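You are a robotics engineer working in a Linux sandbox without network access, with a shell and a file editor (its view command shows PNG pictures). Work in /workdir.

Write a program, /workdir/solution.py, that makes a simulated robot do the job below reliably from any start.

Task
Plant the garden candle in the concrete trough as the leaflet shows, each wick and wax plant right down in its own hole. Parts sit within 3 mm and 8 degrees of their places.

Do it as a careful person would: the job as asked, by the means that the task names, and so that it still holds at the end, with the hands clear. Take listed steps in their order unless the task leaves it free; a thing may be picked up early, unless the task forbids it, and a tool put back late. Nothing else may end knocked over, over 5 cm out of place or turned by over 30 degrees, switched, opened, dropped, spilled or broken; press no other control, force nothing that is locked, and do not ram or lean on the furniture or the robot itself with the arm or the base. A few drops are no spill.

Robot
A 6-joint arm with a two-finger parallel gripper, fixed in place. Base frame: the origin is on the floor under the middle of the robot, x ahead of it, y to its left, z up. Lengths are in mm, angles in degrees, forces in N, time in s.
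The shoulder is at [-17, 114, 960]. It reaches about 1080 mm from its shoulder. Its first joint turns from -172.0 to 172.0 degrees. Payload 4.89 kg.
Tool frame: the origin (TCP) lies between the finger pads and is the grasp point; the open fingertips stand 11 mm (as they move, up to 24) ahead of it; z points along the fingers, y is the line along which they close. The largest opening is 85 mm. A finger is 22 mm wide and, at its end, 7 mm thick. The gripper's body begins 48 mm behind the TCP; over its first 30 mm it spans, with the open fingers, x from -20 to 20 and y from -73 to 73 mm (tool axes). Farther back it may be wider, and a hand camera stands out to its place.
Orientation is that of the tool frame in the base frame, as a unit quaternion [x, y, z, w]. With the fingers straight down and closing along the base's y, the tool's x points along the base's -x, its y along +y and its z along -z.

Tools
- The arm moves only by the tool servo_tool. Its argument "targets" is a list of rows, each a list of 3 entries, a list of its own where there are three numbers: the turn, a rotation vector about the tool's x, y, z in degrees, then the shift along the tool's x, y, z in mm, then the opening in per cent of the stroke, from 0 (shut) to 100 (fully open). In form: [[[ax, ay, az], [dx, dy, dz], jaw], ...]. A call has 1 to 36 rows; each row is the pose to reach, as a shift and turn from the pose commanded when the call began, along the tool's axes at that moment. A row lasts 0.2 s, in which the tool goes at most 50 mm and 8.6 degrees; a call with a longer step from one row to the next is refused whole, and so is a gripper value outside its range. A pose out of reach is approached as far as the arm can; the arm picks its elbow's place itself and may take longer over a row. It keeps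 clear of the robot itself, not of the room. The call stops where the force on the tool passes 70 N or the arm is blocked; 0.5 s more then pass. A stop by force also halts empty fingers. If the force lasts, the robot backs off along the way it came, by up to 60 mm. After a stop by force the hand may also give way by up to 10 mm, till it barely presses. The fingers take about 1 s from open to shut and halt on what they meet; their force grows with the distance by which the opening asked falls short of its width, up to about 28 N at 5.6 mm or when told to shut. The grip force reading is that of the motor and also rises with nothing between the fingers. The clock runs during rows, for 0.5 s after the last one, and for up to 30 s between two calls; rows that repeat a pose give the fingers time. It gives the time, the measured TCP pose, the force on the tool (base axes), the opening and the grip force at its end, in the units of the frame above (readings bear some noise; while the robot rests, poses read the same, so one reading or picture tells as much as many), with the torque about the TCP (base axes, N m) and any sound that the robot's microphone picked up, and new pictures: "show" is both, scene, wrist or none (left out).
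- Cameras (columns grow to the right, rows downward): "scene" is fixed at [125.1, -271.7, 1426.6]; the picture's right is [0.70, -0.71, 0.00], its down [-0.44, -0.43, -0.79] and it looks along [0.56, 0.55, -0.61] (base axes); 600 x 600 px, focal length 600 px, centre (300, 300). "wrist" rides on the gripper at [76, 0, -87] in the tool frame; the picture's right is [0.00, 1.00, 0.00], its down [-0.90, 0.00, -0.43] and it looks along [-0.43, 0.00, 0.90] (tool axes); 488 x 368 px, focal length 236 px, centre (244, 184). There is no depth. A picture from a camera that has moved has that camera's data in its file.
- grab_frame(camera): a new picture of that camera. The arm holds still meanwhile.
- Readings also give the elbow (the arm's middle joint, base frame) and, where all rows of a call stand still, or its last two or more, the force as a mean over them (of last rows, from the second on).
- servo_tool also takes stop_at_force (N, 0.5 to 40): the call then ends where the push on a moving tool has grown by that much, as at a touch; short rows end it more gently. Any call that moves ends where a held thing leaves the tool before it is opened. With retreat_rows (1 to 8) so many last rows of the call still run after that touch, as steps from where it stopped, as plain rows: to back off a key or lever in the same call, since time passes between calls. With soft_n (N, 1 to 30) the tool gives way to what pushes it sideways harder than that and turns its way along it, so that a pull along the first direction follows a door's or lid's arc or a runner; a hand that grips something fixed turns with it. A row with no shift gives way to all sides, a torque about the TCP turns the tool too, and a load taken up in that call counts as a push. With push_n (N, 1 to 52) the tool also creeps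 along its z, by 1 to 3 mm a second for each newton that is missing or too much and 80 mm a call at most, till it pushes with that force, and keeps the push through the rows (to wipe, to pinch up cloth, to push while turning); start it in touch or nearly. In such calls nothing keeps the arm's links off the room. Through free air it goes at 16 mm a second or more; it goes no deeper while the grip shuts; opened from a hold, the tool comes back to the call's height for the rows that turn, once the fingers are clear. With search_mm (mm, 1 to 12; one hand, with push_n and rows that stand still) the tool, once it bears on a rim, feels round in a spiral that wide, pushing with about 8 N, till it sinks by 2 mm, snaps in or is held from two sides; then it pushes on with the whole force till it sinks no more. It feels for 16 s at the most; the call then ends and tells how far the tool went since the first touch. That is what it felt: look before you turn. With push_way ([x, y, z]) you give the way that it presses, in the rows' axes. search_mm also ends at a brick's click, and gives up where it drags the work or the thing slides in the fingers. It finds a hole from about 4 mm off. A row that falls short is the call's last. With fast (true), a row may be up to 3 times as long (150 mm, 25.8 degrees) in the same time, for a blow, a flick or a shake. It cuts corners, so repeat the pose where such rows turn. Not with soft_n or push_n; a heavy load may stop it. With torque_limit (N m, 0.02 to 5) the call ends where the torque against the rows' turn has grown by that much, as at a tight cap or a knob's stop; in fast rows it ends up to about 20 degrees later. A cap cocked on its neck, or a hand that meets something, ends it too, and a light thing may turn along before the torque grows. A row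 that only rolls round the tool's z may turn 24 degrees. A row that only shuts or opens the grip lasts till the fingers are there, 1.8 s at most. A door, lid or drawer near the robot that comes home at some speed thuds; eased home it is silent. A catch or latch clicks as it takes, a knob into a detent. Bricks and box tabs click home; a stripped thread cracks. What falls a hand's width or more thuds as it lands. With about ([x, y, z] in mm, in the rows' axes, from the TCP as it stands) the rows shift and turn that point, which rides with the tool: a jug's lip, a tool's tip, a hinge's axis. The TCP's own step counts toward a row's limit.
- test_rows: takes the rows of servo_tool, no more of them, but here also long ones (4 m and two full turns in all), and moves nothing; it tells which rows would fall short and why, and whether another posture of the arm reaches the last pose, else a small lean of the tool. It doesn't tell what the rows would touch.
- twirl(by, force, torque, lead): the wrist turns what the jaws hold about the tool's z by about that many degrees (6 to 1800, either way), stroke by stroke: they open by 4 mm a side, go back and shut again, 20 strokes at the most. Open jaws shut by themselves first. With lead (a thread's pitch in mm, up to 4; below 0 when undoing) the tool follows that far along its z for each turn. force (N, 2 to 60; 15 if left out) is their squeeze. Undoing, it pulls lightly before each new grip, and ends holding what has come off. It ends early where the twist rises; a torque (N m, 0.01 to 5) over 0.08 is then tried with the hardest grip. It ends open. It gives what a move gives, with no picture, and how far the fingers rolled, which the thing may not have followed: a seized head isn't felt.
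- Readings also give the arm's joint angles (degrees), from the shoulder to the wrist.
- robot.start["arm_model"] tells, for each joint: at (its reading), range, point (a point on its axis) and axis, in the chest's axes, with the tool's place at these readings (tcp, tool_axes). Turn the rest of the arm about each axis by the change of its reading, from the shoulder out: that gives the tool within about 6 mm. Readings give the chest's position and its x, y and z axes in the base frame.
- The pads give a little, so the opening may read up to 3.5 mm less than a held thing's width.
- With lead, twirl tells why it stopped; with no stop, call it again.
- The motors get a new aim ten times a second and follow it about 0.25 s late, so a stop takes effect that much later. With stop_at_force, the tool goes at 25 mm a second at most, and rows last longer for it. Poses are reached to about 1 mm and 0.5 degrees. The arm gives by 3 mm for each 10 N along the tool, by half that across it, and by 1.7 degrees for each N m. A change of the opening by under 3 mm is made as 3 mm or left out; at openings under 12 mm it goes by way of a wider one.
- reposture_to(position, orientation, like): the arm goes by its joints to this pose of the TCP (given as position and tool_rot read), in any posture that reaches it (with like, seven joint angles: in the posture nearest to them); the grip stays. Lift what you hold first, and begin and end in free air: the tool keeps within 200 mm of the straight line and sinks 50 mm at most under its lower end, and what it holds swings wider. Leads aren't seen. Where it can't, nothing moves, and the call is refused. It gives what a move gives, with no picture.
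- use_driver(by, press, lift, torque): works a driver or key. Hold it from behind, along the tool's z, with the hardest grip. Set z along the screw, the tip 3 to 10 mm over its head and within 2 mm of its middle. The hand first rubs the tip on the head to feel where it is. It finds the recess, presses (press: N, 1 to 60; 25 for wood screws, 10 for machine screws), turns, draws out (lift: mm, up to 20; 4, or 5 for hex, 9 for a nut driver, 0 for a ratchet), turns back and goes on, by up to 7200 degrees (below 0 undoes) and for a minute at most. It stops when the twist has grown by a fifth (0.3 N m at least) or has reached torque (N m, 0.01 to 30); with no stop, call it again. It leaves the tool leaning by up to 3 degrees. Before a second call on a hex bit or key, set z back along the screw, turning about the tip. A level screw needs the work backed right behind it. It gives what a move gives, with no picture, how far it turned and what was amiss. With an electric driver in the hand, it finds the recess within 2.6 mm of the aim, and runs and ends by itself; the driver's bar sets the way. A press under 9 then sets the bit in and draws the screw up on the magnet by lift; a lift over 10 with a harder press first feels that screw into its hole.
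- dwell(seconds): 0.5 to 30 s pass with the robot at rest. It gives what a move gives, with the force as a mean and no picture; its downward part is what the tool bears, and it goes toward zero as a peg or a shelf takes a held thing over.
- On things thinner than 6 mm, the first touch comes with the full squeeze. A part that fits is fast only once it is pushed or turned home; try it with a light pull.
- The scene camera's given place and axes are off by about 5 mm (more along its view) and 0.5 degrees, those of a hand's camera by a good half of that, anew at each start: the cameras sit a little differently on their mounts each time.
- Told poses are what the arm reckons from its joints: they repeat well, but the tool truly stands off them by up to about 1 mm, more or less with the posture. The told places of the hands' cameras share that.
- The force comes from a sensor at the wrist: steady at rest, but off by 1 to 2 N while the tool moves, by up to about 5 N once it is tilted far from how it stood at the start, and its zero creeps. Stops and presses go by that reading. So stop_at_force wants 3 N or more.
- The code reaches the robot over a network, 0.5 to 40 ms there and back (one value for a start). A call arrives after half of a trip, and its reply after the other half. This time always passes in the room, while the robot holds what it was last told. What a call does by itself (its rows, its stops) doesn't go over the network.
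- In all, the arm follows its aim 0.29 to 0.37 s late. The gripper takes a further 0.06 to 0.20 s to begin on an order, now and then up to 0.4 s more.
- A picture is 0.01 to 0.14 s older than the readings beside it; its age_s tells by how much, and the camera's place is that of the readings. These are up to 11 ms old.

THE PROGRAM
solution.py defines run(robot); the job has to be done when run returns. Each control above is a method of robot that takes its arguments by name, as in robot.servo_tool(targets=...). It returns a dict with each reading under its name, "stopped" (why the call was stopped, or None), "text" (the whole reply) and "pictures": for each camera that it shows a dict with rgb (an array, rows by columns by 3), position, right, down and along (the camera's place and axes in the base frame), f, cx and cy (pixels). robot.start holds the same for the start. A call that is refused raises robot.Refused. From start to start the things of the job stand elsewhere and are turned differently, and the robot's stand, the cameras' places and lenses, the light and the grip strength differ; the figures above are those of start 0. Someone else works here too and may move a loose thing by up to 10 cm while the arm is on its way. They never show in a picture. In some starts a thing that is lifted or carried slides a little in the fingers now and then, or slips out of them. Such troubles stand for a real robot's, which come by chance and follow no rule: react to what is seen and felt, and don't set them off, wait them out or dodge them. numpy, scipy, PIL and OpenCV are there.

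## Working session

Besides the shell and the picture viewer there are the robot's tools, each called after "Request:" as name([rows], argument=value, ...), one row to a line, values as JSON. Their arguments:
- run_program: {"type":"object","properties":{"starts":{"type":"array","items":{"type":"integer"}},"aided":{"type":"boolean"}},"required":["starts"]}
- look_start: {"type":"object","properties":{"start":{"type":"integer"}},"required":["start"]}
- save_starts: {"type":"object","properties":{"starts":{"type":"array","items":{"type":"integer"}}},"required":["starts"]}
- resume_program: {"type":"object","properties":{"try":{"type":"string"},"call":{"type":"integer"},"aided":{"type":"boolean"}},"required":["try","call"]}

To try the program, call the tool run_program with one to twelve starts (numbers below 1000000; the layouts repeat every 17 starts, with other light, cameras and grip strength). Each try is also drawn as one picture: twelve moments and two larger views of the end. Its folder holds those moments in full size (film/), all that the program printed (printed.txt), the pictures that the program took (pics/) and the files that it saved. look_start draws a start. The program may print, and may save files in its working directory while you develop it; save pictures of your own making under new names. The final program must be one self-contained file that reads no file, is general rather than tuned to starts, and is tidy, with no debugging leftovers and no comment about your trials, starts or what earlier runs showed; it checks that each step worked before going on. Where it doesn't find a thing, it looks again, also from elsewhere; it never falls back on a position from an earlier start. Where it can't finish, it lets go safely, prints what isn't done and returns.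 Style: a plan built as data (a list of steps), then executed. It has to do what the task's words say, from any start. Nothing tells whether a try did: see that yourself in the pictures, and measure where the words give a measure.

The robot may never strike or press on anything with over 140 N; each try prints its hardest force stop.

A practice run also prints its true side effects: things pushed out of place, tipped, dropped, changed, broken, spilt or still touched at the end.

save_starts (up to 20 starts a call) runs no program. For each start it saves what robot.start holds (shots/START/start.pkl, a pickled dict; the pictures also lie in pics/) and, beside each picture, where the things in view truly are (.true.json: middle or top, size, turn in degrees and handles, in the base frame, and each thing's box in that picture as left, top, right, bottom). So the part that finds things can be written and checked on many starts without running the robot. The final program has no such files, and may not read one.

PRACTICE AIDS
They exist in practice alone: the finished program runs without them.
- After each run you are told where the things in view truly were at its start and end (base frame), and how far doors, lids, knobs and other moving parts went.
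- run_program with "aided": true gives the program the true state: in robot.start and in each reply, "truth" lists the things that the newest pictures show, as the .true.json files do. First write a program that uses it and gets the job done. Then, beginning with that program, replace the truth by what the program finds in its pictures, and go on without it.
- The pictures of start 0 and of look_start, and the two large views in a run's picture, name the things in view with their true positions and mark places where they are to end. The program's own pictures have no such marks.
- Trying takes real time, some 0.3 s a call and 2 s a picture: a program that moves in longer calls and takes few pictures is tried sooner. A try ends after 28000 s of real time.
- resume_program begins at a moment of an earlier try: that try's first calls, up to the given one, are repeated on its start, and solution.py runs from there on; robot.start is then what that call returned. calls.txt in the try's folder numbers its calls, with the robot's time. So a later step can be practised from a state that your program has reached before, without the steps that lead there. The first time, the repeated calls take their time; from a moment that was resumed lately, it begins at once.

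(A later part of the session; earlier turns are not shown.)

```bash
cd /workdir && cat dev/p0_head.py dev/p1_geom.py dev/p3_arm.py dev/p2_view.py
```

```text
import copy
import functools
import itertools

import cv2
import numpy as np
from scipy.optimize import least_squares
from scipy.spatial.transform import Rotation


# ---------------------------------------------------------------- geometry

UP = np.array([0.0, 0.0, 1.0])


def unit(v):
    v = np.asarray(v, float)
    return v / np.maximum(np.linalg.norm(v, axis=-1, keepdims=True), 1e-9)


def turn(axis, degrees):
    """Rotation matrices about a unit axis, for one angle or an array of them."""
    vectors = np.radians(np.asarray(degrees, float))[..., None] * np.asarray(axis, float)
    flat = Rotation.from_rotvec(vectors.reshape(-1, 3)).as_matrix()
    return flat.reshape(vectors.shape[:-1] + (3, 3))


def heading(azimuth, tilt=90.0):
    """Unit vectors that lean from the vertical by tilt, toward azimuth."""
    a, t = np.broadcast_arrays(np.radians(azimuth), np.radians(tilt))
    return np.stack([np.sin(t) * np.cos(a), np.sin(t) * np.sin(a), np.cos(t)], -1)


def angle_between(a, b):
    return np.degrees(np.arccos(np.clip(np.sum(unit(a) * unit(b), -1), -1, 1)))


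def frame_about(axis):
    """A frame whose z is axis and whose y is level."""
    y = np.cross(UP, axis)
    y = unit(y) if np.linalg.norm(y) > 1e-6 else np.array([0.0, 1.0, 0.0])
    return np.stack([np.cross(y, axis), y, axis], 1)


def swing(a, b):
    """The smallest rotation that takes direction a to direction b."""
    return turn(unit(np.cross(a, b)), angle_between(a, b))


class Kinematics:
    """The arm in its elbow-up posture; all methods take arrays of poses."""

    LOW = np.array([-168.0, -92.0, 12.0, -62.0, 18.0, -171.0])
    HIGH = np.array([168.0, 109.0, 150.0, 269.0, 162.0, 171.0])

    def __init__(self, start):
        model = start["arm_model"]
        point, axis = np.array(model["point"]), np.array(model["axis"])
        side = axis[1]
        flat = point - np.outer((point - point[0]) @ side, side)
        self.base = point[0] + np.array(start["chest position"])
        self.upper = np.linalg.norm(flat[3] - flat[0])
        self.fore = np.linalg.norm(flat[4] - flat[3])
        self.offset = (point[5] - point[0]) @ side
        self.wrist = abs((point[6] - point[5]) @ axis[5])
        self.hand = abs((np.array(model["tcp"]) - point[5]) @ axis[6])

    def inverse(self, p, R):
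        """Joint angles; not finite where the pose is out of reach."""
        x, z = R[..., 0], R[..., 2]
        w = p - self.hand * z - self.base
        with np.errstate(invalid="ignore"):
            q1 = np.degrees(np.arctan2(w[..., 1], w[..., 0])
                            - np.arcsin(self.offset / np.hypot(w[..., 0], w[..., 1])))
            out, side = heading(q1), heading(q1 + 90)
            u = unit(np.cross(z, side))
            v = w - self.wrist * u
            r, h = np.sum(v * out, -1), v[..., 2]
            q3 = np.arccos((r * r + h * h - self.upper ** 2 - self.fore ** 2)
                           / (2 * self.upper * self.fore))
        q2 = np.arctan2(r, h) - np.arctan2(self.fore * np.sin(q3), self.upper + self.fore * np.cos(q3))
        q4 = q2 + q3 + np.arctan2(u[..., 2], np.sum(u * out, -1))
        q5 = np.arccos(np.clip(np.sum(z * side, -1), -1, 1))
        q6 = np.arctan2(-np.sum(x * np.cross(z, u), -1), -np.sum(x * u, -1))
        return np.concatenate([q1[..., None], np.degrees(np.stack([q2, q3, q4, q5, q6], -1))], -1)

    def allowed(self, q):
        with np.errstate(invalid="ignore"):
            return np.all((q >= self.LOW) & (q <= self.HIGH), -1)

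    def links(self, q):
        """Elbow, end of the forearm, the wrist's two directions and its middle."""
        q1, q2, q3, q4 = np.moveaxis(q[..., :4], -1, 0)
        side = heading(q1 + 90)
        elbow = self.base + self.upper * heading(q1, q2)
        end = elbow + self.fore * heading(q1, q2 + q3)
        u = heading(q1, q2 + q3 - q4 + 90)
        return elbow, end, side, u, end + self.offset * side + self.wrist * u

    def forward(self, q):
        _, _, side, u, middle = self.links(q)
        q5, q6 = np.radians(q[..., 4:5]), np.radians(q[..., 5:6])
        z = np.sin(q5) * np.cross(side, u) + np.cos(q5) * side
        x = -u * np.cos(q6) - np.cross(z, u) * np.sin(q6)
        return middle + self.hand * z, np.stack([x, np.cross(z, x), z], -1)

    def balls(self, q):
        """Centres and radii of balls that cover the forearm and the wrist."""
        elbow, end, side, u, middle = self.links(q)
        centres = [middle - k * u for k in (25, 55, 85, 118)]
        centres += [end + k * side for k in (-15, 20, 60, 100)]
        centres += [end + k * (elbow - end) for k in (0.1, 0.2, 0.32, 0.45, 0.6, 0.8)]
        return np.stack(centres, -2), np.array([46.0] * 8 + [48.0] * 6)


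CAMERA_AT = np.array([76.0, 0.0, -87.0])
CAMERA_SLANT = 25.4
STROKE = 85.0


def fingertip(opening):
    """How far the fingertips stand ahead of the TCP at this opening."""
    return np.sqrt(57.5 ** 2 - (opening / 2 - 5.6) ** 2) - 33.0


@functools.lru_cache(maxsize=None)
def hand_balls(opening):
    """Rows x, y, z, radius (tool frame) of balls that cover the hand."""
    half, tip = opening / 2, fingertip(opening)
    finger = [(x, half + 3.5, tip - z, 3.7) for x in (-7.5, -2.5, 2.5, 7.5)
              for z in (3.5, 8.5, 14, 20, 27, 34)]
    finger += [(x, half + y, tip - 0.7, 0.7) for x in (-10.3, -5, 0, 5, 10.3) for y in (0.7, 6.3)]
    finger += [(x, half + 8.5, tip - z, 4.5) for x in (-3.8, 3.8) for z in (10, 16, 22, 29, 36)]
    knuckle = np.array([half + 25.5, tip - 51])
    crank = np.array([min(63.0, 53 + 0.3 * opening), -66 - 0.26 * opening])
    hinge = np.array([half + 7.5, tip - 44.5])
    for k in np.linspace(0, 1, 5):
        finger += [(x, *(knuckle + k * (crank - knuckle)), 7.5) for x in (-7, 7)]
        finger += [(x, *(hinge + k * (np.array([13.2, -77.5]) - hinge)), 7.5) for x in (-13, 13)]
    finger += [(x, *(knuckle + hinge) / 2, 7.5) for x in (-7, 7)]
    finger += [(0, 24, -80, 21), (0, 11, -64, 18)]
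    balls = finger + [(x, -y, z, r) for x, y, z, r in finger]
    balls += [(28 * np.cos(a), 28 * np.sin(a), -110, 11) for a in np.arange(12) * np.pi / 6]
    balls += [(0, 0, z, 41) for z in (-135, -160, -185, -210, -240, -262)]
    balls += [(x, y, z, 8) for x, z in ((84, -90), (90, -101), (72, -96), (77, -108)) for y in (-7, 7)]
    balls += [(x, y, z, 8) for x, z in ((-49, -90), (-49, -115), (-37, -90)) for y in (-9, 9)]
    balls += [(50, 0, -116, 10), (62, 0, -110, 10)]
    return np.array(balls, float)


class Box:
    def __init__(self, centre, R, half):
        self.centre, self.R, self.half = np.array(centre, float), R, np.array(half, float)
        self.bounds = self.centre + np.outer([-1, 1], np.abs(R) @ self.half)

    def distance(self, points):
        d = np.abs((points - self.centre) @ self.R) - self.half
        return np.linalg.norm(np.maximum(d, 0), axis=-1) + np.minimum(d.max(-1), 0)

    def entry(self, origin, rays):
        """How far each ray runs before it meets the box (inf where it misses)."""
        o, d = (origin - self.centre) @ self.R, rays @ self.R
        d = np.where(np.abs(d) < 1e-9, 1e-9, d)
        a, b = (-self.half - o) / d, (self.half - o) / d
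        near, far = np.minimum(a, b).max(-1), np.maximum(a, b).min(-1)
        return np.where((near < far) & (far > 0), near, np.inf)


# ---------------------------------------------------------------- the arm

class Trouble(Exception):
    """A step did not come out as planned."""


class Arm:
    """Moves the tool through poses given in the base frame."""

    def __init__(self, robot):
        self.robot = robot
        self.kin = Kinematics(robot.start)
        self.opening = min(STROKE, robot.start["width"])
        self.note(robot.start)

    def note(self, reply):
        self.reply, self.clock = reply, reply["clock"]
        self.p = np.array(reply["position"], float)
        self.R = Rotation.from_quat(reply["tool_rot"]).as_matrix()
        self.q = np.delete(np.array(reply["joint angles"], float), 2)
        self.width = reply["width"]
        self.force = np.array(reply["ft_force"], float)
        return reply

    def send(self, poses, **options):
        jaw = float(np.clip(100 * self.opening / STROKE, 0, 100))
        rows = [[Rotation.from_matrix(self.R.T @ R).as_rotvec(degrees=True).tolist(),
                 (self.R.T @ (p - self.p)).tolist(), jaw] for p, R in poses]
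        return self.note(self.robot.servo_tool(targets=rows, **options))

    def follow(self, poses, show=False, **options):
        """Runs through close-spaced poses; false if the robot stopped on the way."""
        poses = poses + poses[-1:] * show
        while poses:
            count = 1
            while count < min(len(poses), 36) and (poses[count][1] * self.R).sum() > -0.85:
                count += 1
            now, poses = poses[:count], poses[count:]
            if self.send(now, **options, **({"show": "wrist"} if show and not poses else {}))["stopped"]:
                return False
        return True

    def still(self, rows):
        return [(self.p, self.R)] * rows

    def push(self, newtons, poses, **options):
        """Presses straight down while running through the poses."""
        self.send(poses, push_n=newtons, push_way=(-UP @ self.R).tolist(), **options)

    def line(self, p, R=None, step=25.0):
        """Poses on the straight way to p and R."""
        R = self.R if R is None else R
        vector = Rotation.from_matrix(self.R.T @ R).as_rotvec()
        count = int(max(np.linalg.norm(p - self.p) / step, np.degrees(np.linalg.norm(vector)) / 6)) + 1
        return [(self.p + k * (p - self.p), self.R @ Rotation.from_rotvec(k * vector).as_matrix())
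                for k in np.arange(1, count + 1) / count]

    def sweep(self, corners, pace=1.0):
        """Poses along straight lines in joint space, slower at the corners."""
        poses = []
        for a, b in zip(corners, corners[1:]):
            p, R = self.kin.forward(np.linspace(a, b, 41))
            shifts = np.linalg.norm(np.diff(p, axis=0), axis=1) / 44
            turns = Rotation.from_matrix(R[:-1].transpose(0, 2, 1) @ R[1:]).magnitude() / np.radians(7.8)
            cost = np.concatenate([[0], np.cumsum(np.maximum(shifts, turns) / pace + 1e-6)])
            count = int(cost[-1] + 1) + 1
            marks = np.cumsum(np.r_[0.5, np.ones(count - 2), 0.5])
            share = np.interp(marks / marks[-1] * cost[-1], cost, np.linspace(0, 1, 41))
            poses += list(zip(*self.kin.forward(a + share[:, None] * (b - a))))
        return poses

    def grip(self, opening, show=False):
        self.opening = opening
        self.follow(self.still(1), show)


# ---------------------------------------------------------------- pictures

TABLE = 740.0

# Hue, half-width of hue, least and most saturation, with the table top as grey.
COLOURS = {
    "paper": (40, 45, 0.038, 0.115), "wax": (42, 25, 0.095, 0.235), "stem": (42, 40, 0.06, 0.26),
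    "wood": (37, 7, 0.22, 0.5), "blue": (218, 15, 0.25, 1), "rose": (342, 24, 0.12, 0.4),
    "brown": (23, 7.5, 0.36, 0.68), "dark green": (130, 16, 0.2, 1), "light green": (98, 15, 0.25, 1),
    "purple": (273, 28, 0.2, 1), "orange": (22, 10, 0.55, 1), "pink": (342, 17, 0.22, 1),
    "teal": (175, 20, 0.25, 1), "yellow": (47, 9, 0.5, 1),
}
PLANT_COLOURS = ("dark green", "light green", "purple", "orange", "pink", "teal", "yellow")


class Camera:
    """What has been learnt about the hand's camera: its colour cast and its seat."""

    def __init__(self):
        self.gains = np.ones(3, "f4")
        self.mount = np.zeros(6)

    def balance(self, views):
        """Takes the commonest pale colour at table height as grey."""
        x, y = np.meshgrid(np.arange(560, 900, 8), np.arange(-150, 690, 8))
        points = np.stack([x, y, np.full(x.shape, TABLE)], -1)
        found = []
        for view in views:
            rgb, seen = view.sample(cv2.blur(view.rgb, (5, 5)), points)
            low, high = rgb.min(-1), rgb.max(-1)
            found.append(rgb[(seen > 0.9) & (low > 0.75 * high) & (high > 60) & (high < 240)])
        ratios = np.concatenate(found)
        ratios = ratios / ratios[:, 1:2]
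        grey = np.percentile(ratios, [[30], [50], [70]], axis=0)[:, 0].diagonal()
        for _ in range(5):
            grey = ratios[np.linalg.norm(ratios - grey, axis=1) < 0.025].mean(0)
        self.gains = (1 / grey).astype("f4")


class View:
    """One picture of the hand's camera."""

    def __init__(self, reply, camera):
        picture = reply["pictures"]["wrist"]
        self.camera, self.time = camera, reply["clock"] - picture.get("age_s", 0)
        self.posture = np.delete(reply["joint angles"], 2)
        self.rgb = picture["rgb"].astype("f4")
        self.f, self.middle = picture["f"], np.array([picture["cx"], picture["cy"]]) - 0.5
        self.told_at = np.array(picture["position"], float)
        self.told_axes = np.stack([picture["right"], picture["down"], picture["along"]], 1)
        self.seat(np.zeros(6))
        self.free = self.beside_hand(reply)
        self.seat(camera.mount)
        self.layers = {}

    def seat(self, mount):
        self.at = self.told_at + self.told_axes @ mount[:3]
        self.axes = self.told_axes @ Rotation.from_rotvec(mount[3:], degrees=True).as_matrix()

    def shifted(self, offset):
        """The same picture, as if the camera had stood elsewhere."""
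        view = copy.copy(self)
        view.at = self.at + offset
        return view

    def beside_hand(self, reply):
        """1 where the picture shows something other than the hand."""
        balls = hand_balls(round(min(reply["width"], STROKE)))
        R = Rotation.from_quat(reply["tool_rot"]).as_matrix()
        pixels, depths = self.project(reply["position"] + balls[:, :3] @ R.T)
        free = np.ones(self.rgb.shape[:2], "f4")
        for pixel, depth, radius in zip(pixels, depths, balls[:, 3]):
            if depth > 30:
                cv2.circle(free, tuple(int(c) for c in pixel), int((radius + 3) * self.f / depth), 0, -1)
        return free

    def project(self, points):
        local = (points - self.at) @ self.axes
        depth = np.maximum(local[..., 2], 1.0)
        return self.middle + self.f * local[..., :2] / depth[..., None], depth

    def rays(self, pixels):
        flat = (np.asarray(pixels, float) - self.middle) / self.f
        return unit(flat @ self.axes[:, :2].T + self.axes[:, 2])

    def sample(self, image, points):
        """An image's values at a 2D array of points, and whether each point is in view."""
        pixels = np.clip(self.project(points)[0], -9, 9999).astype("f4")
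        return [cv2.remap(source, pixels, None, cv2.INTER_LINEAR) for source in (image, self.free)]

    def hsv(self):
        return cv2.cvtColor(cv2.GaussianBlur(self.rgb, (0, 0), 0.7) * self.camera.gains, cv2.COLOR_RGB2HSV)

    def layer(self, *colours):
        """1 where the picture has one of these colours."""
        if colours not in self.layers:
            hue, saturation, value = np.moveaxis(self.hsv, -1, 0)
            mask = np.zeros(hue.shape, bool)
            for colour in colours:
                middle, half, least, most = COLOURS[colour]
                mask |= ((np.abs((hue - middle + 180) % 360 - 180) < half) & (value > 22)
                         & (saturation > least) & (saturation <= most))
                if colour in ("paper", "wax", "stem"):
                    mask |= (self.rgb[..., :2].min(-1) > 251) & (saturation < most)
            self.layers[colours] = mask
        return self.layers[colours].astype("f4")
```

```bash
cd /workdir && cat dev/p4_fix.py dev/p5_part.py
```

```text
# ---------------------------------------------------------------- things that stand about

class Fixture:
    """A thing of known size with a rectangular face of one colour.

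    top is the height of that face. Seen from outside a side, the colour ends at height near.
    """

    YAWS = np.arange(0, 180, 6)
    OPEN_BACK = False

    def __init__(self, name, colour, size, top, near=TABLE):
        self.name, self.colour, self.top, self.near = name, colour, top, near
        self.half = np.array(size) / 2
        self.pose = None

    def place(self, local, pose=None):
        """From the thing's own frame to the base frame."""
        x, y, yaw = self.pose if pose is None else pose
        return np.asarray(local, float) @ turn(UP, yaw).T + [x, y, 0]

    def block(self, centre, half):
        return Box(self.place(centre), turn(UP, self.pose[2]), half)

    def solids(self):
        return [self.block([0, 0, (TABLE + self.top) / 2], [*self.half, (self.top - TABLE) / 2])]

    def outline(self, eye):
        """Points on the face's border as seen from eye, and the way outward (own frame)."""
        points, normals = [], []
        for k, sign in itertools.product((0, 1), (-1, 1)):
            normal, along = sign * np.eye(3)[k], np.eye(3)[1 - k]
            z = self.near if eye @ normal > self.half[k] else self.top
            for t in np.linspace(-0.85, 0.85, int(self.half[1 - k] / 7)):
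                points.append(normal * self.half[k] + t * self.half[1 - k] * along + z * UP)
                normals.append(normal)
        return np.array(points), np.array(normals)

    def guesses(self, views, low, high, count):
        """Poses at which a rectangle of the thing's size fits the colour best."""
        cell = 4.0
        x, y = np.meshgrid(np.arange(low[0], high[0], cell), np.arange(low[1], high[1], cell))
        points = np.stack([x, y, np.full(x.shape, self.top)], -1)
        total, weight = np.zeros((2,) + x.shape, "f4")
        for view in views:
            value, seen = view.sample(view.layer(self.colour), points)
            seen *= 1 - view.sample(view.layer(*self.hidden_by()), points)[0]
            total += seen * (2 * value - 1)
            weight += seen
        vote = total / np.maximum(weight, 1)
        reach = int(np.linalg.norm(self.half + 16) / cell)
        offsets = np.stack(np.meshgrid(*[cell * np.arange(-reach, reach + 1)] * 2), -1)
        scores = []
        for yaw in self.YAWS:
            local = offsets @ turn(UP, yaw)[:2, :2]
            out = (np.abs(local) - self.half).max(-1)
            inside, ring = out < 0, (out > 2) & (out < 14)
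            if self.OPEN_BACK:
                ring &= local[..., 1] < self.half[1]
            kernel = (inside / inside.sum() - ring / ring.sum()).astype("f4") / 2
            scores.append(cv2.filter2D(vote, -1, kernel, borderType=cv2.BORDER_CONSTANT))
        best, yaws = np.max(scores, 0), self.YAWS[np.argmax(scores, 0)]
        for _ in range(count):
            k = np.unravel_index(best.argmax(), best.shape)
            if best[k] < 0.2:
                return
            yield np.array([x[k], y[k], yaws[k]], float)
            best[np.hypot(x - x[k], y - y[k]) < 0.8 * self.half.max()] = 0

    def hidden_by(self):
        return PLANT_COLOURS if self.colour in ("wax", "wood") else ()

    def edges(self, views, pose, span, screens):
        """Points on the border, the way outward and how far out the colour really ends."""
        steps = np.linspace(-span, span, 25)
        rows, looked = [], 0
        for view in views:
            R = turn(UP, pose[2])
            points, normals = self.outline((view.at - [*pose[:2], 0]) @ R)
            points, normals = self.place(points, pose), normals @ R.T
            lines = points[:, None] + steps[:, None] * normals[:, None]
            value, seen = view.sample(view.layer(self.colour), lines)
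            seen = (seen - view.sample(view.layer(*self.hidden_by()), lines)[0]).min(1) > 0.9
            rays, ranges = unit(points - view.at), np.linalg.norm(points - view.at, axis=1)
            seen &= (rays[:, 2] < -0.45) & (ranges < 650)
            for screen in screens:
                seen &= screen.entry(view.at, rays) > ranges
            good = seen & (value[:, :3].mean(1) > 0.8) & (value[:, -3:].mean(1) < 0.2)
            rows.append(np.c_[points, normals, span * (2 * value.mean(1) - 1)][good])
            looked += seen.sum()
        return np.concatenate(rows), looked

    def refine(self, views, pose, others):
        """The pose that fits the edges, at how many points they fit, and how many were looked at."""
        screens = [solid for other in others if other is not self for solid in other.solids()]
        for span in (14, 10, 7):
            rows, looked = self.edges(views, pose, span, screens)
            arms, normals, offsets = rows[:, :2] - pose[:2], rows[:, 3:5], rows[:, 6]
            A = np.c_[normals, np.radians(arms[:, 0] * normals[:, 1] - arms[:, 1] * normals[:, 0])]
            fit = least_squares(lambda d: np.r_[A @ d - offsets, 0.3 * d], np.zeros(3), loss="soft_l1")
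            pose = pose + fit.x
        return pose, np.sum(np.abs(fit.fun[:-3]) < 3.5), looked

    def locate(self, views, low, high, others):
        """Searches a region for the thing, beside the others; false if it isn't there."""
        taken = [solid for other in others if other is not self for solid in other.solids()]
        found = []
        for guess in self.guesses(views, low, high, 8):
            if all(solid.distance(np.r_[guess[:2], TABLE + 10]) > 10 for solid in taken):
                pose, count, looked = self.refine(views, guess, others)
                if count > max(0.35 * looked, 12):
                    found.append((count ** 2 / looked, pose))
        if found:
            self.pose = max(found, key=lambda item: item[0])[1]
        return bool(found)


class Leaflet(Fixture):
    """A card that leans back; it is found by the blank strip along its foot."""

    YAWS = np.arange(-135, -44, 3)
    OPEN_BACK = True
    HEIGHT = 292.0
    LEAN = turn([1.0, 0, 0], -25)

    def __init__(self, name):
        super().__init__(name, "paper", (420, 28), TABLE)

    def on_face(self, x, up, behind=0.0):
        return np.array([0, -self.half[1], TABLE]) + self.LEAN @ [x, behind, up]

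    def outline(self, eye):
        points = [self.on_face(x, 0) for x in np.linspace(-200, 200, 21)]
        normals = [(0, -1, 0)] * len(points)
        for side, up in itertools.product((-1, 1), range(20, 200, 20)):
            points.append(self.on_face(side * self.half[0], up))
            normals.append((side, 0, 0))
        return np.array(points), np.array(normals, float)

    def solids(self):
        centre = self.place(self.on_face(0, self.HEIGHT / 2, 30))
        return [Box(centre, turn(UP, self.pose[2]) @ self.LEAN, [self.half[0] + 3, 33, self.HEIGHT / 2 + 5])]


class Trough(Fixture):
    """The concrete trough. Its own x runs to the right as seen from the label, which is at -y."""

    WAX = 781.0
    RIM = 786.0

    def __init__(self, holes):
        super().__init__("trough", "wax", (238, 108), self.WAX, self.RIM)
        self.holes = np.array([(x, y, self.WAX) for x, y in holes])

    def solids(self):
        mid = (TABLE + self.RIM) / 2
        body = self.block([0, 0, (TABLE + self.WAX) / 2], [125, 60, (self.WAX - TABLE) / 2])
        return ([body] + [self.block([0, y, mid], [125, 3, mid - TABLE]) for y in (-57, 57)]
                + [self.block([x, 0, mid], [3, 60, mid - TABLE]) for x in (-122, 122)])

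    def hole(self, spot):
        return self.place([*spot, self.WAX])

    @staticmethod
    def dark_disc(view, point):
        """The middle of the empty hole that a view shows near point, or None."""
        if angle_between(view.at - point, UP) > 52:
            return None
        u, v = np.meshgrid(*[np.arange(-18, 18.1, 0.4)] * 2)
        points = point + np.stack([u, v, 0 * u], -1)
        grey, seen = view.sample(view.rgb.mean(-1), points)
        wax = view.sample(view.layer("wax"), points)[0] * seen
        ground = cv2.morphologyEx(grey, cv2.MORPH_CLOSE, cv2.getStructuringElement(cv2.MORPH_ELLIPSE, (35, 35)))
        dark = np.clip((0.8 - grey / np.maximum(ground, 1)) / 0.25, 0, 1)
        middle = np.zeros(2)
        for radius in (10, 8, 6.5, 6.5):
            away = np.hypot(u - middle[0], v - middle[1])
            weight = dark * (away < radius)
            if weight.sum() < 60:
                return None
            middle = np.array([(weight * u).sum(), (weight * v).sum()]) / weight.sum()
        ring = (away > 7) & (away < 9)
        width = 0.8 * np.sqrt(weight.sum() / np.pi)
        if 6.5 < width < 10.5 and wax[ring].mean() > 0.85 and dark[ring].mean() < 0.05:
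            return point + [*middle, 0]
        return None

    def sightings(self, views, pose):
        """Rows of view, hole (own frame) and where that view shows it."""
        found = [(view, hole, self.dark_disc(view, self.place(hole, pose)))
                 for view in views for hole in self.holes]
        return [row for row in found if row[2] is not None]

    def locate(self, views, low, high, others):
        before = self.pose
        if not super().locate(views, low, high, others):
            return False
        both = [self.pose, self.pose + [0, 0, 180]]
        if before is None:
            self.pose = max(both, key=lambda pose: len(self.sightings(views, pose)))
        else:
            self.pose = max(both, key=lambda pose: np.cos(np.radians(pose[2] - before[2])))
        return True

    def settle(self, views):
        """Corrects the pose by the empty holes; tells how many were seen."""
        rows = self.sightings(views, self.pose)
        if rows:
            holes, seen = np.array([row[1] for row in rows]), np.array([row[2] for row in rows])
            start = self.pose

            def misfit(pose):
                return np.r_[(self.place(holes, pose) - seen)[:, :2].ravel(), (pose - start) * [0.02, 0.02, 0.5]]

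            self.pose = least_squares(misfit, start, loss="soft_l1", f_scale=0.4).x
        return len(rows)

    def calibrate(self, views, camera):
        """Finds how the camera sits on its mount from the holes; tells the misfit in pixels."""
        for _ in range(3):
            rows = [(view, hole, view.project(point)[0]) for view, hole, point in self.sightings(views, self.pose)]
            if len(rows) < 12:
                return np.inf

            def misfit(x):
                for view in views:
                    view.seat(x[:6])
                errors = [view.project(self.place(hole, x[6:]))[0] - pixel for view, hole, pixel in rows]
                return np.r_[np.ravel(errors), x[:3] / 8, x[3:6] / 1.2]

            x = least_squares(misfit, np.r_[camera.mount, self.pose], loss="soft_l1", f_scale=0.4).x
            error = np.sqrt(np.mean(misfit(x) ** 2))
            camera.mount, self.pose = x[:6], x[6:]
        return error


def table_edges(views):
    """The x of the table's front edge, where grey begins, and the y of its dark left edge."""
    x, y = np.meshgrid(np.arange(280.0, 1000, 2), np.arange(0.0, 950, 2))
    points = np.stack([x, y, np.full(x.shape, TABLE)], -1)
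    grey, count, groove, grooves = np.zeros((4,) + x.shape)
    for view in views:
        pale, seen = view.sample((view.hsv[..., 1] < 0.07).astype("f4"), points)
        grey += pale * seen
        count += seen
        light = np.log(view.sample(view.hsv[..., 2], points)[0] + 5)
        whole = np.minimum(np.roll(seen, 10, 0), np.roll(seen, -10, 0)) * pale > 0.9
        groove += whole * (np.minimum(np.roll(light, 10, 0), np.roll(light, -10, 0)) - light)
        grooves += whole
    near = y[:, 0] < 650
    share = grey[near].sum(0) / np.maximum(count[near].sum(0), 1)
    front = x[0, np.argmax(np.convolve(share, [1] * 10 + [-1] * 10, "same")[15:-15]) + 15]
    top = (x[0] > front + 20) & (x[0] < front + 420)
    depth = groove[:, top].sum(1) / (grooves[:, top].sum(1) + 100)
    return front, y[np.argmax(depth * (y[:, 0] > 600)), 0]


# ---------------------------------------------------------------- wicks and wax plants

STEM, STEM_RADIUS = 13.0, 3.8
AROUND = heading(np.arange(0, 360, 22.5))


class Shape:
    """A body of revolution, given as (height above the foot, radius) rows."""

    def __init__(self, rows):
        self.rows = np.array(rows, float)
        self.points = np.concatenate([radius * AROUND + z * UP for z, radius in self.rows])
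        self.radius, self.top = self.rows[:, 1].max(), self.rows[-1, 0]
        corners = np.vstack([[self.rows[0, 0], 0], self.rows, [self.top, 0]])
        self.normals = unit(np.diff(corners, axis=0) @ [[0, 1], [-1, 0]])
        self.offsets = np.sum(self.normals * corners[1:], 1)

    def distance(self, local):
        """For points given as (height, distance from the axis)."""
        return (local @ self.normals.T - self.offsets).max(-1)


def scaled(rows, radius):
    return Shape([(z, share * radius) for z, share in rows])


class Kind:
    """outline is what a picture shows and hull what a finger meets. grips are the heights at which
    the sides are straight, rests the tilts at which it lies still, depth how far it enters its hole."""

    def __init__(self, radius, outline, hull, grips, rests, depth=STEM):
        self.outline, self.hull = scaled(outline, radius), scaled(hull, radius)
        self.width = 2 * radius - 0.7
        self.grips, self.rests, self.depth = grips, rests, depth


def rosette(radius):
    return Kind(radius, [(13.2, 0.77), (25, 0.92), (31, 0.78), (40.3, 0.33)],
                [(13, 0.82), (19, 1), (27, 1), (39, 0.38)], [23], [48, 90, 135])


BLOOM = Kind(17, [(13.3, 0.78), (26, 0.87), (32, 0.63), (39, 0.2)],
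             [(13, 0.82), (19, 1), (27, 1), (39, 0.38)], [23], [62, 90, 131])
ROUND = Kind(17, [(14, 0.78), (21, 0.96), (36, 0.93), (45, 0.45)],
             [(13, 0.78), (20, 1), (33, 1), (48, 0.38)], [27], [90, 121])
TALL = Kind(12, [(14, 0.78), (21, 0.87), (65.5, 0.85), (69, 0.53)],
            [(13, 0.85), (19, 1), (62, 1), (71, 0.45)], [38, 52], [90])
WICK = Kind(4, [(0, 0.85), (52, 0.85)], [(z, 1) for z in (0, 13, 26, 39, 52)], [37, 28], [90], depth=15)


class Part:
    """A wick or a plant. foot is the end that goes into the hole; axis points away from it."""

    STALK = Shape([(0, STEM_RADIUS), (STEM, STEM_RADIUS)])

    def __init__(self, name, colour, kind, spot):
        self.name, self.colour, self.kind, self.spot = name, colour, kind, spot
        self.outline, self.hull = kind.outline, kind.hull
        self.has_stem = self.hull.rows[0, 0] > 0
        self.points = np.concatenate([self.hull.points, self.STALK.points])
        heights = np.linspace(self.outline.rows[0, 0], self.outline.top)
        self.middle = np.average(heights, weights=np.interp(heights, *self.outline.rows.T) ** 2)
        self.reach = self.hull.top / 2 + 10
        self.foot = self.axis = self.last_seen = None
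        self.drift, self.time = np.zeros(3), 0.0
        self.planted = False

    def put(self, foot, axis):
        """Notes that the part lies still in this pose; None stands for unknown."""
        self.foot, self.axis, self.drift = foot, axis, np.zeros(3)

    @property
    def centre(self):
        return self.foot + self.middle * self.axis

    @property
    def bounds(self):
        ends = self.foot + np.outer([0, self.hull.top], self.axis)
        return np.array([ends.min(0) - self.hull.radius, ends.max(0) + self.hull.radius])

    def advance(self, time):
        """Carries the pose on to this time; it changes only for a part that creeps."""
        self.foot, self.time = self.foot + (time - self.time) * self.drift, time

    def keeping_pace(self, views):
        """The views as a camera that crept along with the part would have had them."""
        return [view.shifted((self.time - view.time) * self.drift) for view in views]

    def measure_drift(self, first, second):
        """Sets how fast the part creeps, from two pictures taken from one place."""
        offsets = np.stack(np.meshgrid(*[np.arange(-60.0, 61)] * 2, 0), -1)[:, :, 0]
        near = np.linalg.norm(offsets, axis=-1) < self.reach + 12
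        points = self.centre + (first.time - self.time) * self.drift + offsets
        (a, seen_a), (b, seen_b) = (view.sample(view.layer(self.colour), points) for view in (first, second))
        a, b = (mask * near * seen_a * seen_b for mask in (a, b))
        shift = np.tensordot(b / (b.sum() + 1) - a / (a.sum() + 1), offsets)
        drift = shift / (second.time - first.time)
        self.drift = drift * (0.6 < np.linalg.norm(drift) < 6)

    def lowest(self, axis):
        """How far the part reaches below its foot when it points along axis."""
        z, radius = np.vstack([self.hull.rows, self.STALK.rows]).T
        return np.max(radius * np.hypot(*axis[:2]) - z * axis[2])

    def distance(self, points):
        along = (points - self.foot) @ self.axis
        across = np.linalg.norm(points - self.foot - along[..., None] * self.axis, axis=-1)
        local = np.stack([along, across], -1)
        return np.minimum(self.hull.distance(local), self.STALK.distance(local))

    def guesses(self, views, solids, decoys, region):
        """Places where several views agree on a spot of the part's colour and size, best first."""
        spots, points = [], []
        for view in views:
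            size = self.outline.radius * view.f * -view.axes[2, 2] / (view.at[2] - TABLE - 20)
            layer = view.layer(self.colour) * view.free
            spot = cv2.GaussianBlur(layer, (0, 0), 0.45 * size) - 1.2 * cv2.GaussianBlur(layer, (0, 0), 1.6 * size)
            spots.append(spot)
            peaks = np.argwhere((spot > 0.15) & (spot >= cv2.dilate(spot, np.ones((5, 5)))))
            rays = view.rays(peaks[:, ::-1])
            rays = rays[rays[:, 2] < -0.3]
            for z in np.arange(TABLE + min(self.outline.radius, 11), TABLE + 85, 3):
                points.append(view.at + rays * (z - view.at[2]) / rays[:, 2:])
        points = np.concatenate(points)
        points = points[np.all((points[:, :2] > region[0] + 5) & (points[:, :2] < region[1]), 1)][:30000]
        if not len(points):
            return
        total, count = np.zeros((2, len(points)))
        for view, spot in zip(views, spots):
            value, seen = (a[0] for a in view.sample(spot, points[None]))
            rays, ranges = unit(points - view.at), np.linalg.norm(points - view.at, axis=1)
            for solid in solids:
                seen *= solid.entry(view.at, rays) > ranges
            for decoy in decoys:
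                value *= np.where(np.isfinite(decoy.entry(view.at, rays)), 0.3, 1)
            total += seen * (np.maximum(value, 0) - 0.1)
            count += seen
        scores = total / (count + 0.7) - 0.0006 * (points[:, 2] - TABLE)
        while scores.max() > 0.03:
            best = points[scores.argmax()]
            yield best
            scores[np.linalg.norm(points - best, axis=1) < 30] = 0


class Sighting:
    """Cut-outs of several views round a part, to compare with its outline."""

    CELLS = 52
    WAYS = np.radians(np.arange(0, 360, 15))

    def __init__(self, part, views, centre, axis, solids, decoys):
        self.part = part
        self.cell = 2 * part.reach / self.CELLS + 0.2
        fine = (np.arange(2 * self.CELLS) - self.CELLS + 0.5) * self.cell / 2
        fine = np.stack(np.meshgrid(fine, fine), -1).astype("f4")
        self.grid = self.shrink(fine)
        rows = [self.cut(view, fine, centre, axis, solids, decoys) for view in views]
        self.eyes, self.frames, self.body, self.stem, self.weight, self.plain = map(np.array, zip(*rows))
        self.ranges = np.linalg.norm(self.eyes - centre, axis=1)
        self.floor = max([solid.bounds[1, 2] for solid in solids if solid.bounds[1, 2] < TABLE + 45
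                          and solid.distance(np.r_[centre[:2], TABLE + 5]) < 0], default=-np.inf)

    def shrink(self, image):
        small = cv2.resize(image, (self.CELLS, self.CELLS), interpolation=cv2.INTER_AREA)
        return small.reshape(self.CELLS ** 2, *image.shape[2:])

    def cut(self, view, fine, centre, axis, solids, decoys):
        part = self.part
        frame = frame_about(unit(centre - view.at))
        points = centre + fine @ frame[:, :2].T
        body, seen = view.sample(view.layer(part.colour), points)
        others = np.maximum(view.sample(view.layer(*PLANT_COLOURS), points)[0] - body, 0)
        pale = view.sample(view.layer("stem"), points)[0]
        pale = cv2.morphologyEx(pale, cv2.MORPH_OPEN, np.ones((4, 4)))
        body, weight = self.shrink(body), self.shrink(seen * (1 - others))
        rays = unit(centre + self.grid @ frame[:, :2].T - view.at)
        depth = np.linalg.norm(centre - view.at)
        if axis is not None:
            slant, toward = rays @ axis, centre - view.at
            along = (rays @ toward * slant - toward @ axis) / np.maximum(1 - slant ** 2, 0.02)
            depth = rays @ toward + slant * np.clip(along, -part.middle, part.outline.top - part.middle)
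        plain = np.ones(len(rays))
        for solid in solids:
            entry = solid.entry(view.at, rays)
            weight = weight * (entry > depth - 2)
            plain *= ~np.isfinite(entry) | (solid.bounds[1, 2] < TABLE + 30)
        for decoy in decoys:
            weight = weight * (1 - body * np.isfinite(decoy.entry(view.at, rays)))
        return view.at, frame, body, self.shrink(pale), weight, plain

    def cover(self, shape, foot, axis):
        """How far each cell of each cut-out is covered by the shape."""
        points = foot + np.concatenate([np.outer([0, shape.top], axis), shape.points @ frame_about(axis).T])
        if axis[2] > 0.94:
            points[:, 2] = np.maximum(points[:, 2], self.floor)
        local = (points - self.eyes[:, None]) @ self.frames
        flat = (self.ranges[:, None, None] * local[..., :2] / local[..., 2:]).astype("f4")
        run = flat[:, 1] - flat[:, 0]
        angles = np.arctan2(run[:, 1], run[:, 0])[:, None] + self.WAYS
        ways = np.stack([np.cos(angles), np.sin(angles)], -1).astype("f4")
        support = (ways @ flat[:, 2:].transpose(0, 2, 1)).max(-1, keepdims=True)
        outside = (ways @ self.grid.T - support).max(1)
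        return np.clip(0.5 - outside / (1.6 * self.cell), 0, 1)

    def draw(self, centre, axis):
        foot = centre - self.part.middle * axis
        body = self.cover(self.part.outline, foot, axis)
        if not self.part.has_stem:
            return body, 0 * body
        stem = self.cover(Part.STALK, foot, axis)
        facing = unit(self.eyes - foot - STEM * axis) @ axis
        front = np.clip(0.5 - facing / 0.1, 0, 1)[:, None]
        return body * (1 - front * stem), stem * (1 - (1 - front) * body)

    def misfit(self, centre, axis):
        body, stem = self.draw(centre, axis)
        pale = np.maximum(self.plain, body) * self.part.has_stem
        return np.concatenate([(body - self.body) * self.weight, (stem - self.stem) * self.weight * pale], 1).ravel()

    def overlaps(self, centre, axis):
        """For each view, how well outline and colour agree (0 to 1), and how much of the outline is seen."""
        body = self.draw(centre, axis)[0]
        near = self.cover(Shape(self.part.outline.rows + [0, 5]), centre - self.part.middle * axis, axis)
        both = (np.minimum(body, self.body) * self.weight).sum(1)
        either = (np.maximum(body, self.body * near) * self.weight).sum(1)
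        return both / (either + 1), (body * self.weight).sum(1) / (body.sum(1) + 1)

    def fit(self, centre, axis, turning=True):
        """The nearest pose that fits best, and its cost."""
        frame = frame_about(axis)
        stiffness = np.array([0.03] * 3 + [0.02 if turning else 99] * 2)

        def pose(x):
            return centre + x[:3], unit(frame @ [x[3] / 25, x[4] / 25, 1])

        def misfit(x):
            middle, way = pose(x)
            gap = middle[2] - self.part.middle * way[2] - self.part.lowest(way) - TABLE
            return np.r_[self.misfit(middle, way), stiffness * x, 1.5 * min(gap, 0)]

        x, errors = np.zeros(5), misfit(np.zeros(5))
        for _ in range(14):
            J = np.stack([misfit(x + d) - errors for d in 0.4 * np.eye(5)], 1) / 0.4
            step = -np.linalg.solve(J.T @ J, J.T @ errors)
            tries = [(x + k * step, misfit(x + k * step)) for k in (1, 2.5, 6)]
            better, new = min(tries, key=lambda item: item[1] @ item[1])
            if new @ new > errors @ errors - 0.02:
                break
            x, errors = better, new
        return *pose(x), errors @ errors

    def blob(self, centre):
        """The point at which the cut-outs agree that the colour is centred."""
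        colour = self.body * self.weight * (np.linalg.norm(self.grid, axis=1) < self.part.reach + 3)
        middles = colour @ self.grid / (colour.sum(1, keepdims=True) + 1)
        trust = np.minimum(colour.sum(1) / 40, 1)[:, None, None]
        rows = (trust * self.frames[:, :, :2].transpose(0, 2, 1)).reshape(-1, 3)
        return centre + np.linalg.solve(rows.T @ rows + 0.02 * np.eye(3), rows.T @ (trust[:, 0] * middles).ravel())

    def search(self, guess, known=None):
        """The pose that fits best, whichever way the part points; known is an axis to try at the guess itself."""
        centre = self.blob(guess)
        k = np.arange(140)
        axes = heading(137.508 * k, np.degrees(np.arccos(1 - (2 * k + 1) / len(k))))
        axes = axes if self.part.has_stem else axes[:len(k) // 2]
        costs = np.array([np.sum(self.misfit(centre, axis) ** 2) for axis in axes])
        fits = [] if known is None else [self.fit(guess, known)]
        for _ in range(5):
            axis = axes[costs.argmin()]
            fits.append(self.fit(centre, axis))
            costs[angle_between(axes, axis) < 40] = np.inf
        leaning, upright = min(fits, key=lambda fit: fit[2]), self.fit(centre, UP, turning=False)
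        return upright if upright[2] < 1.12 * leaning[2] else leaning
```

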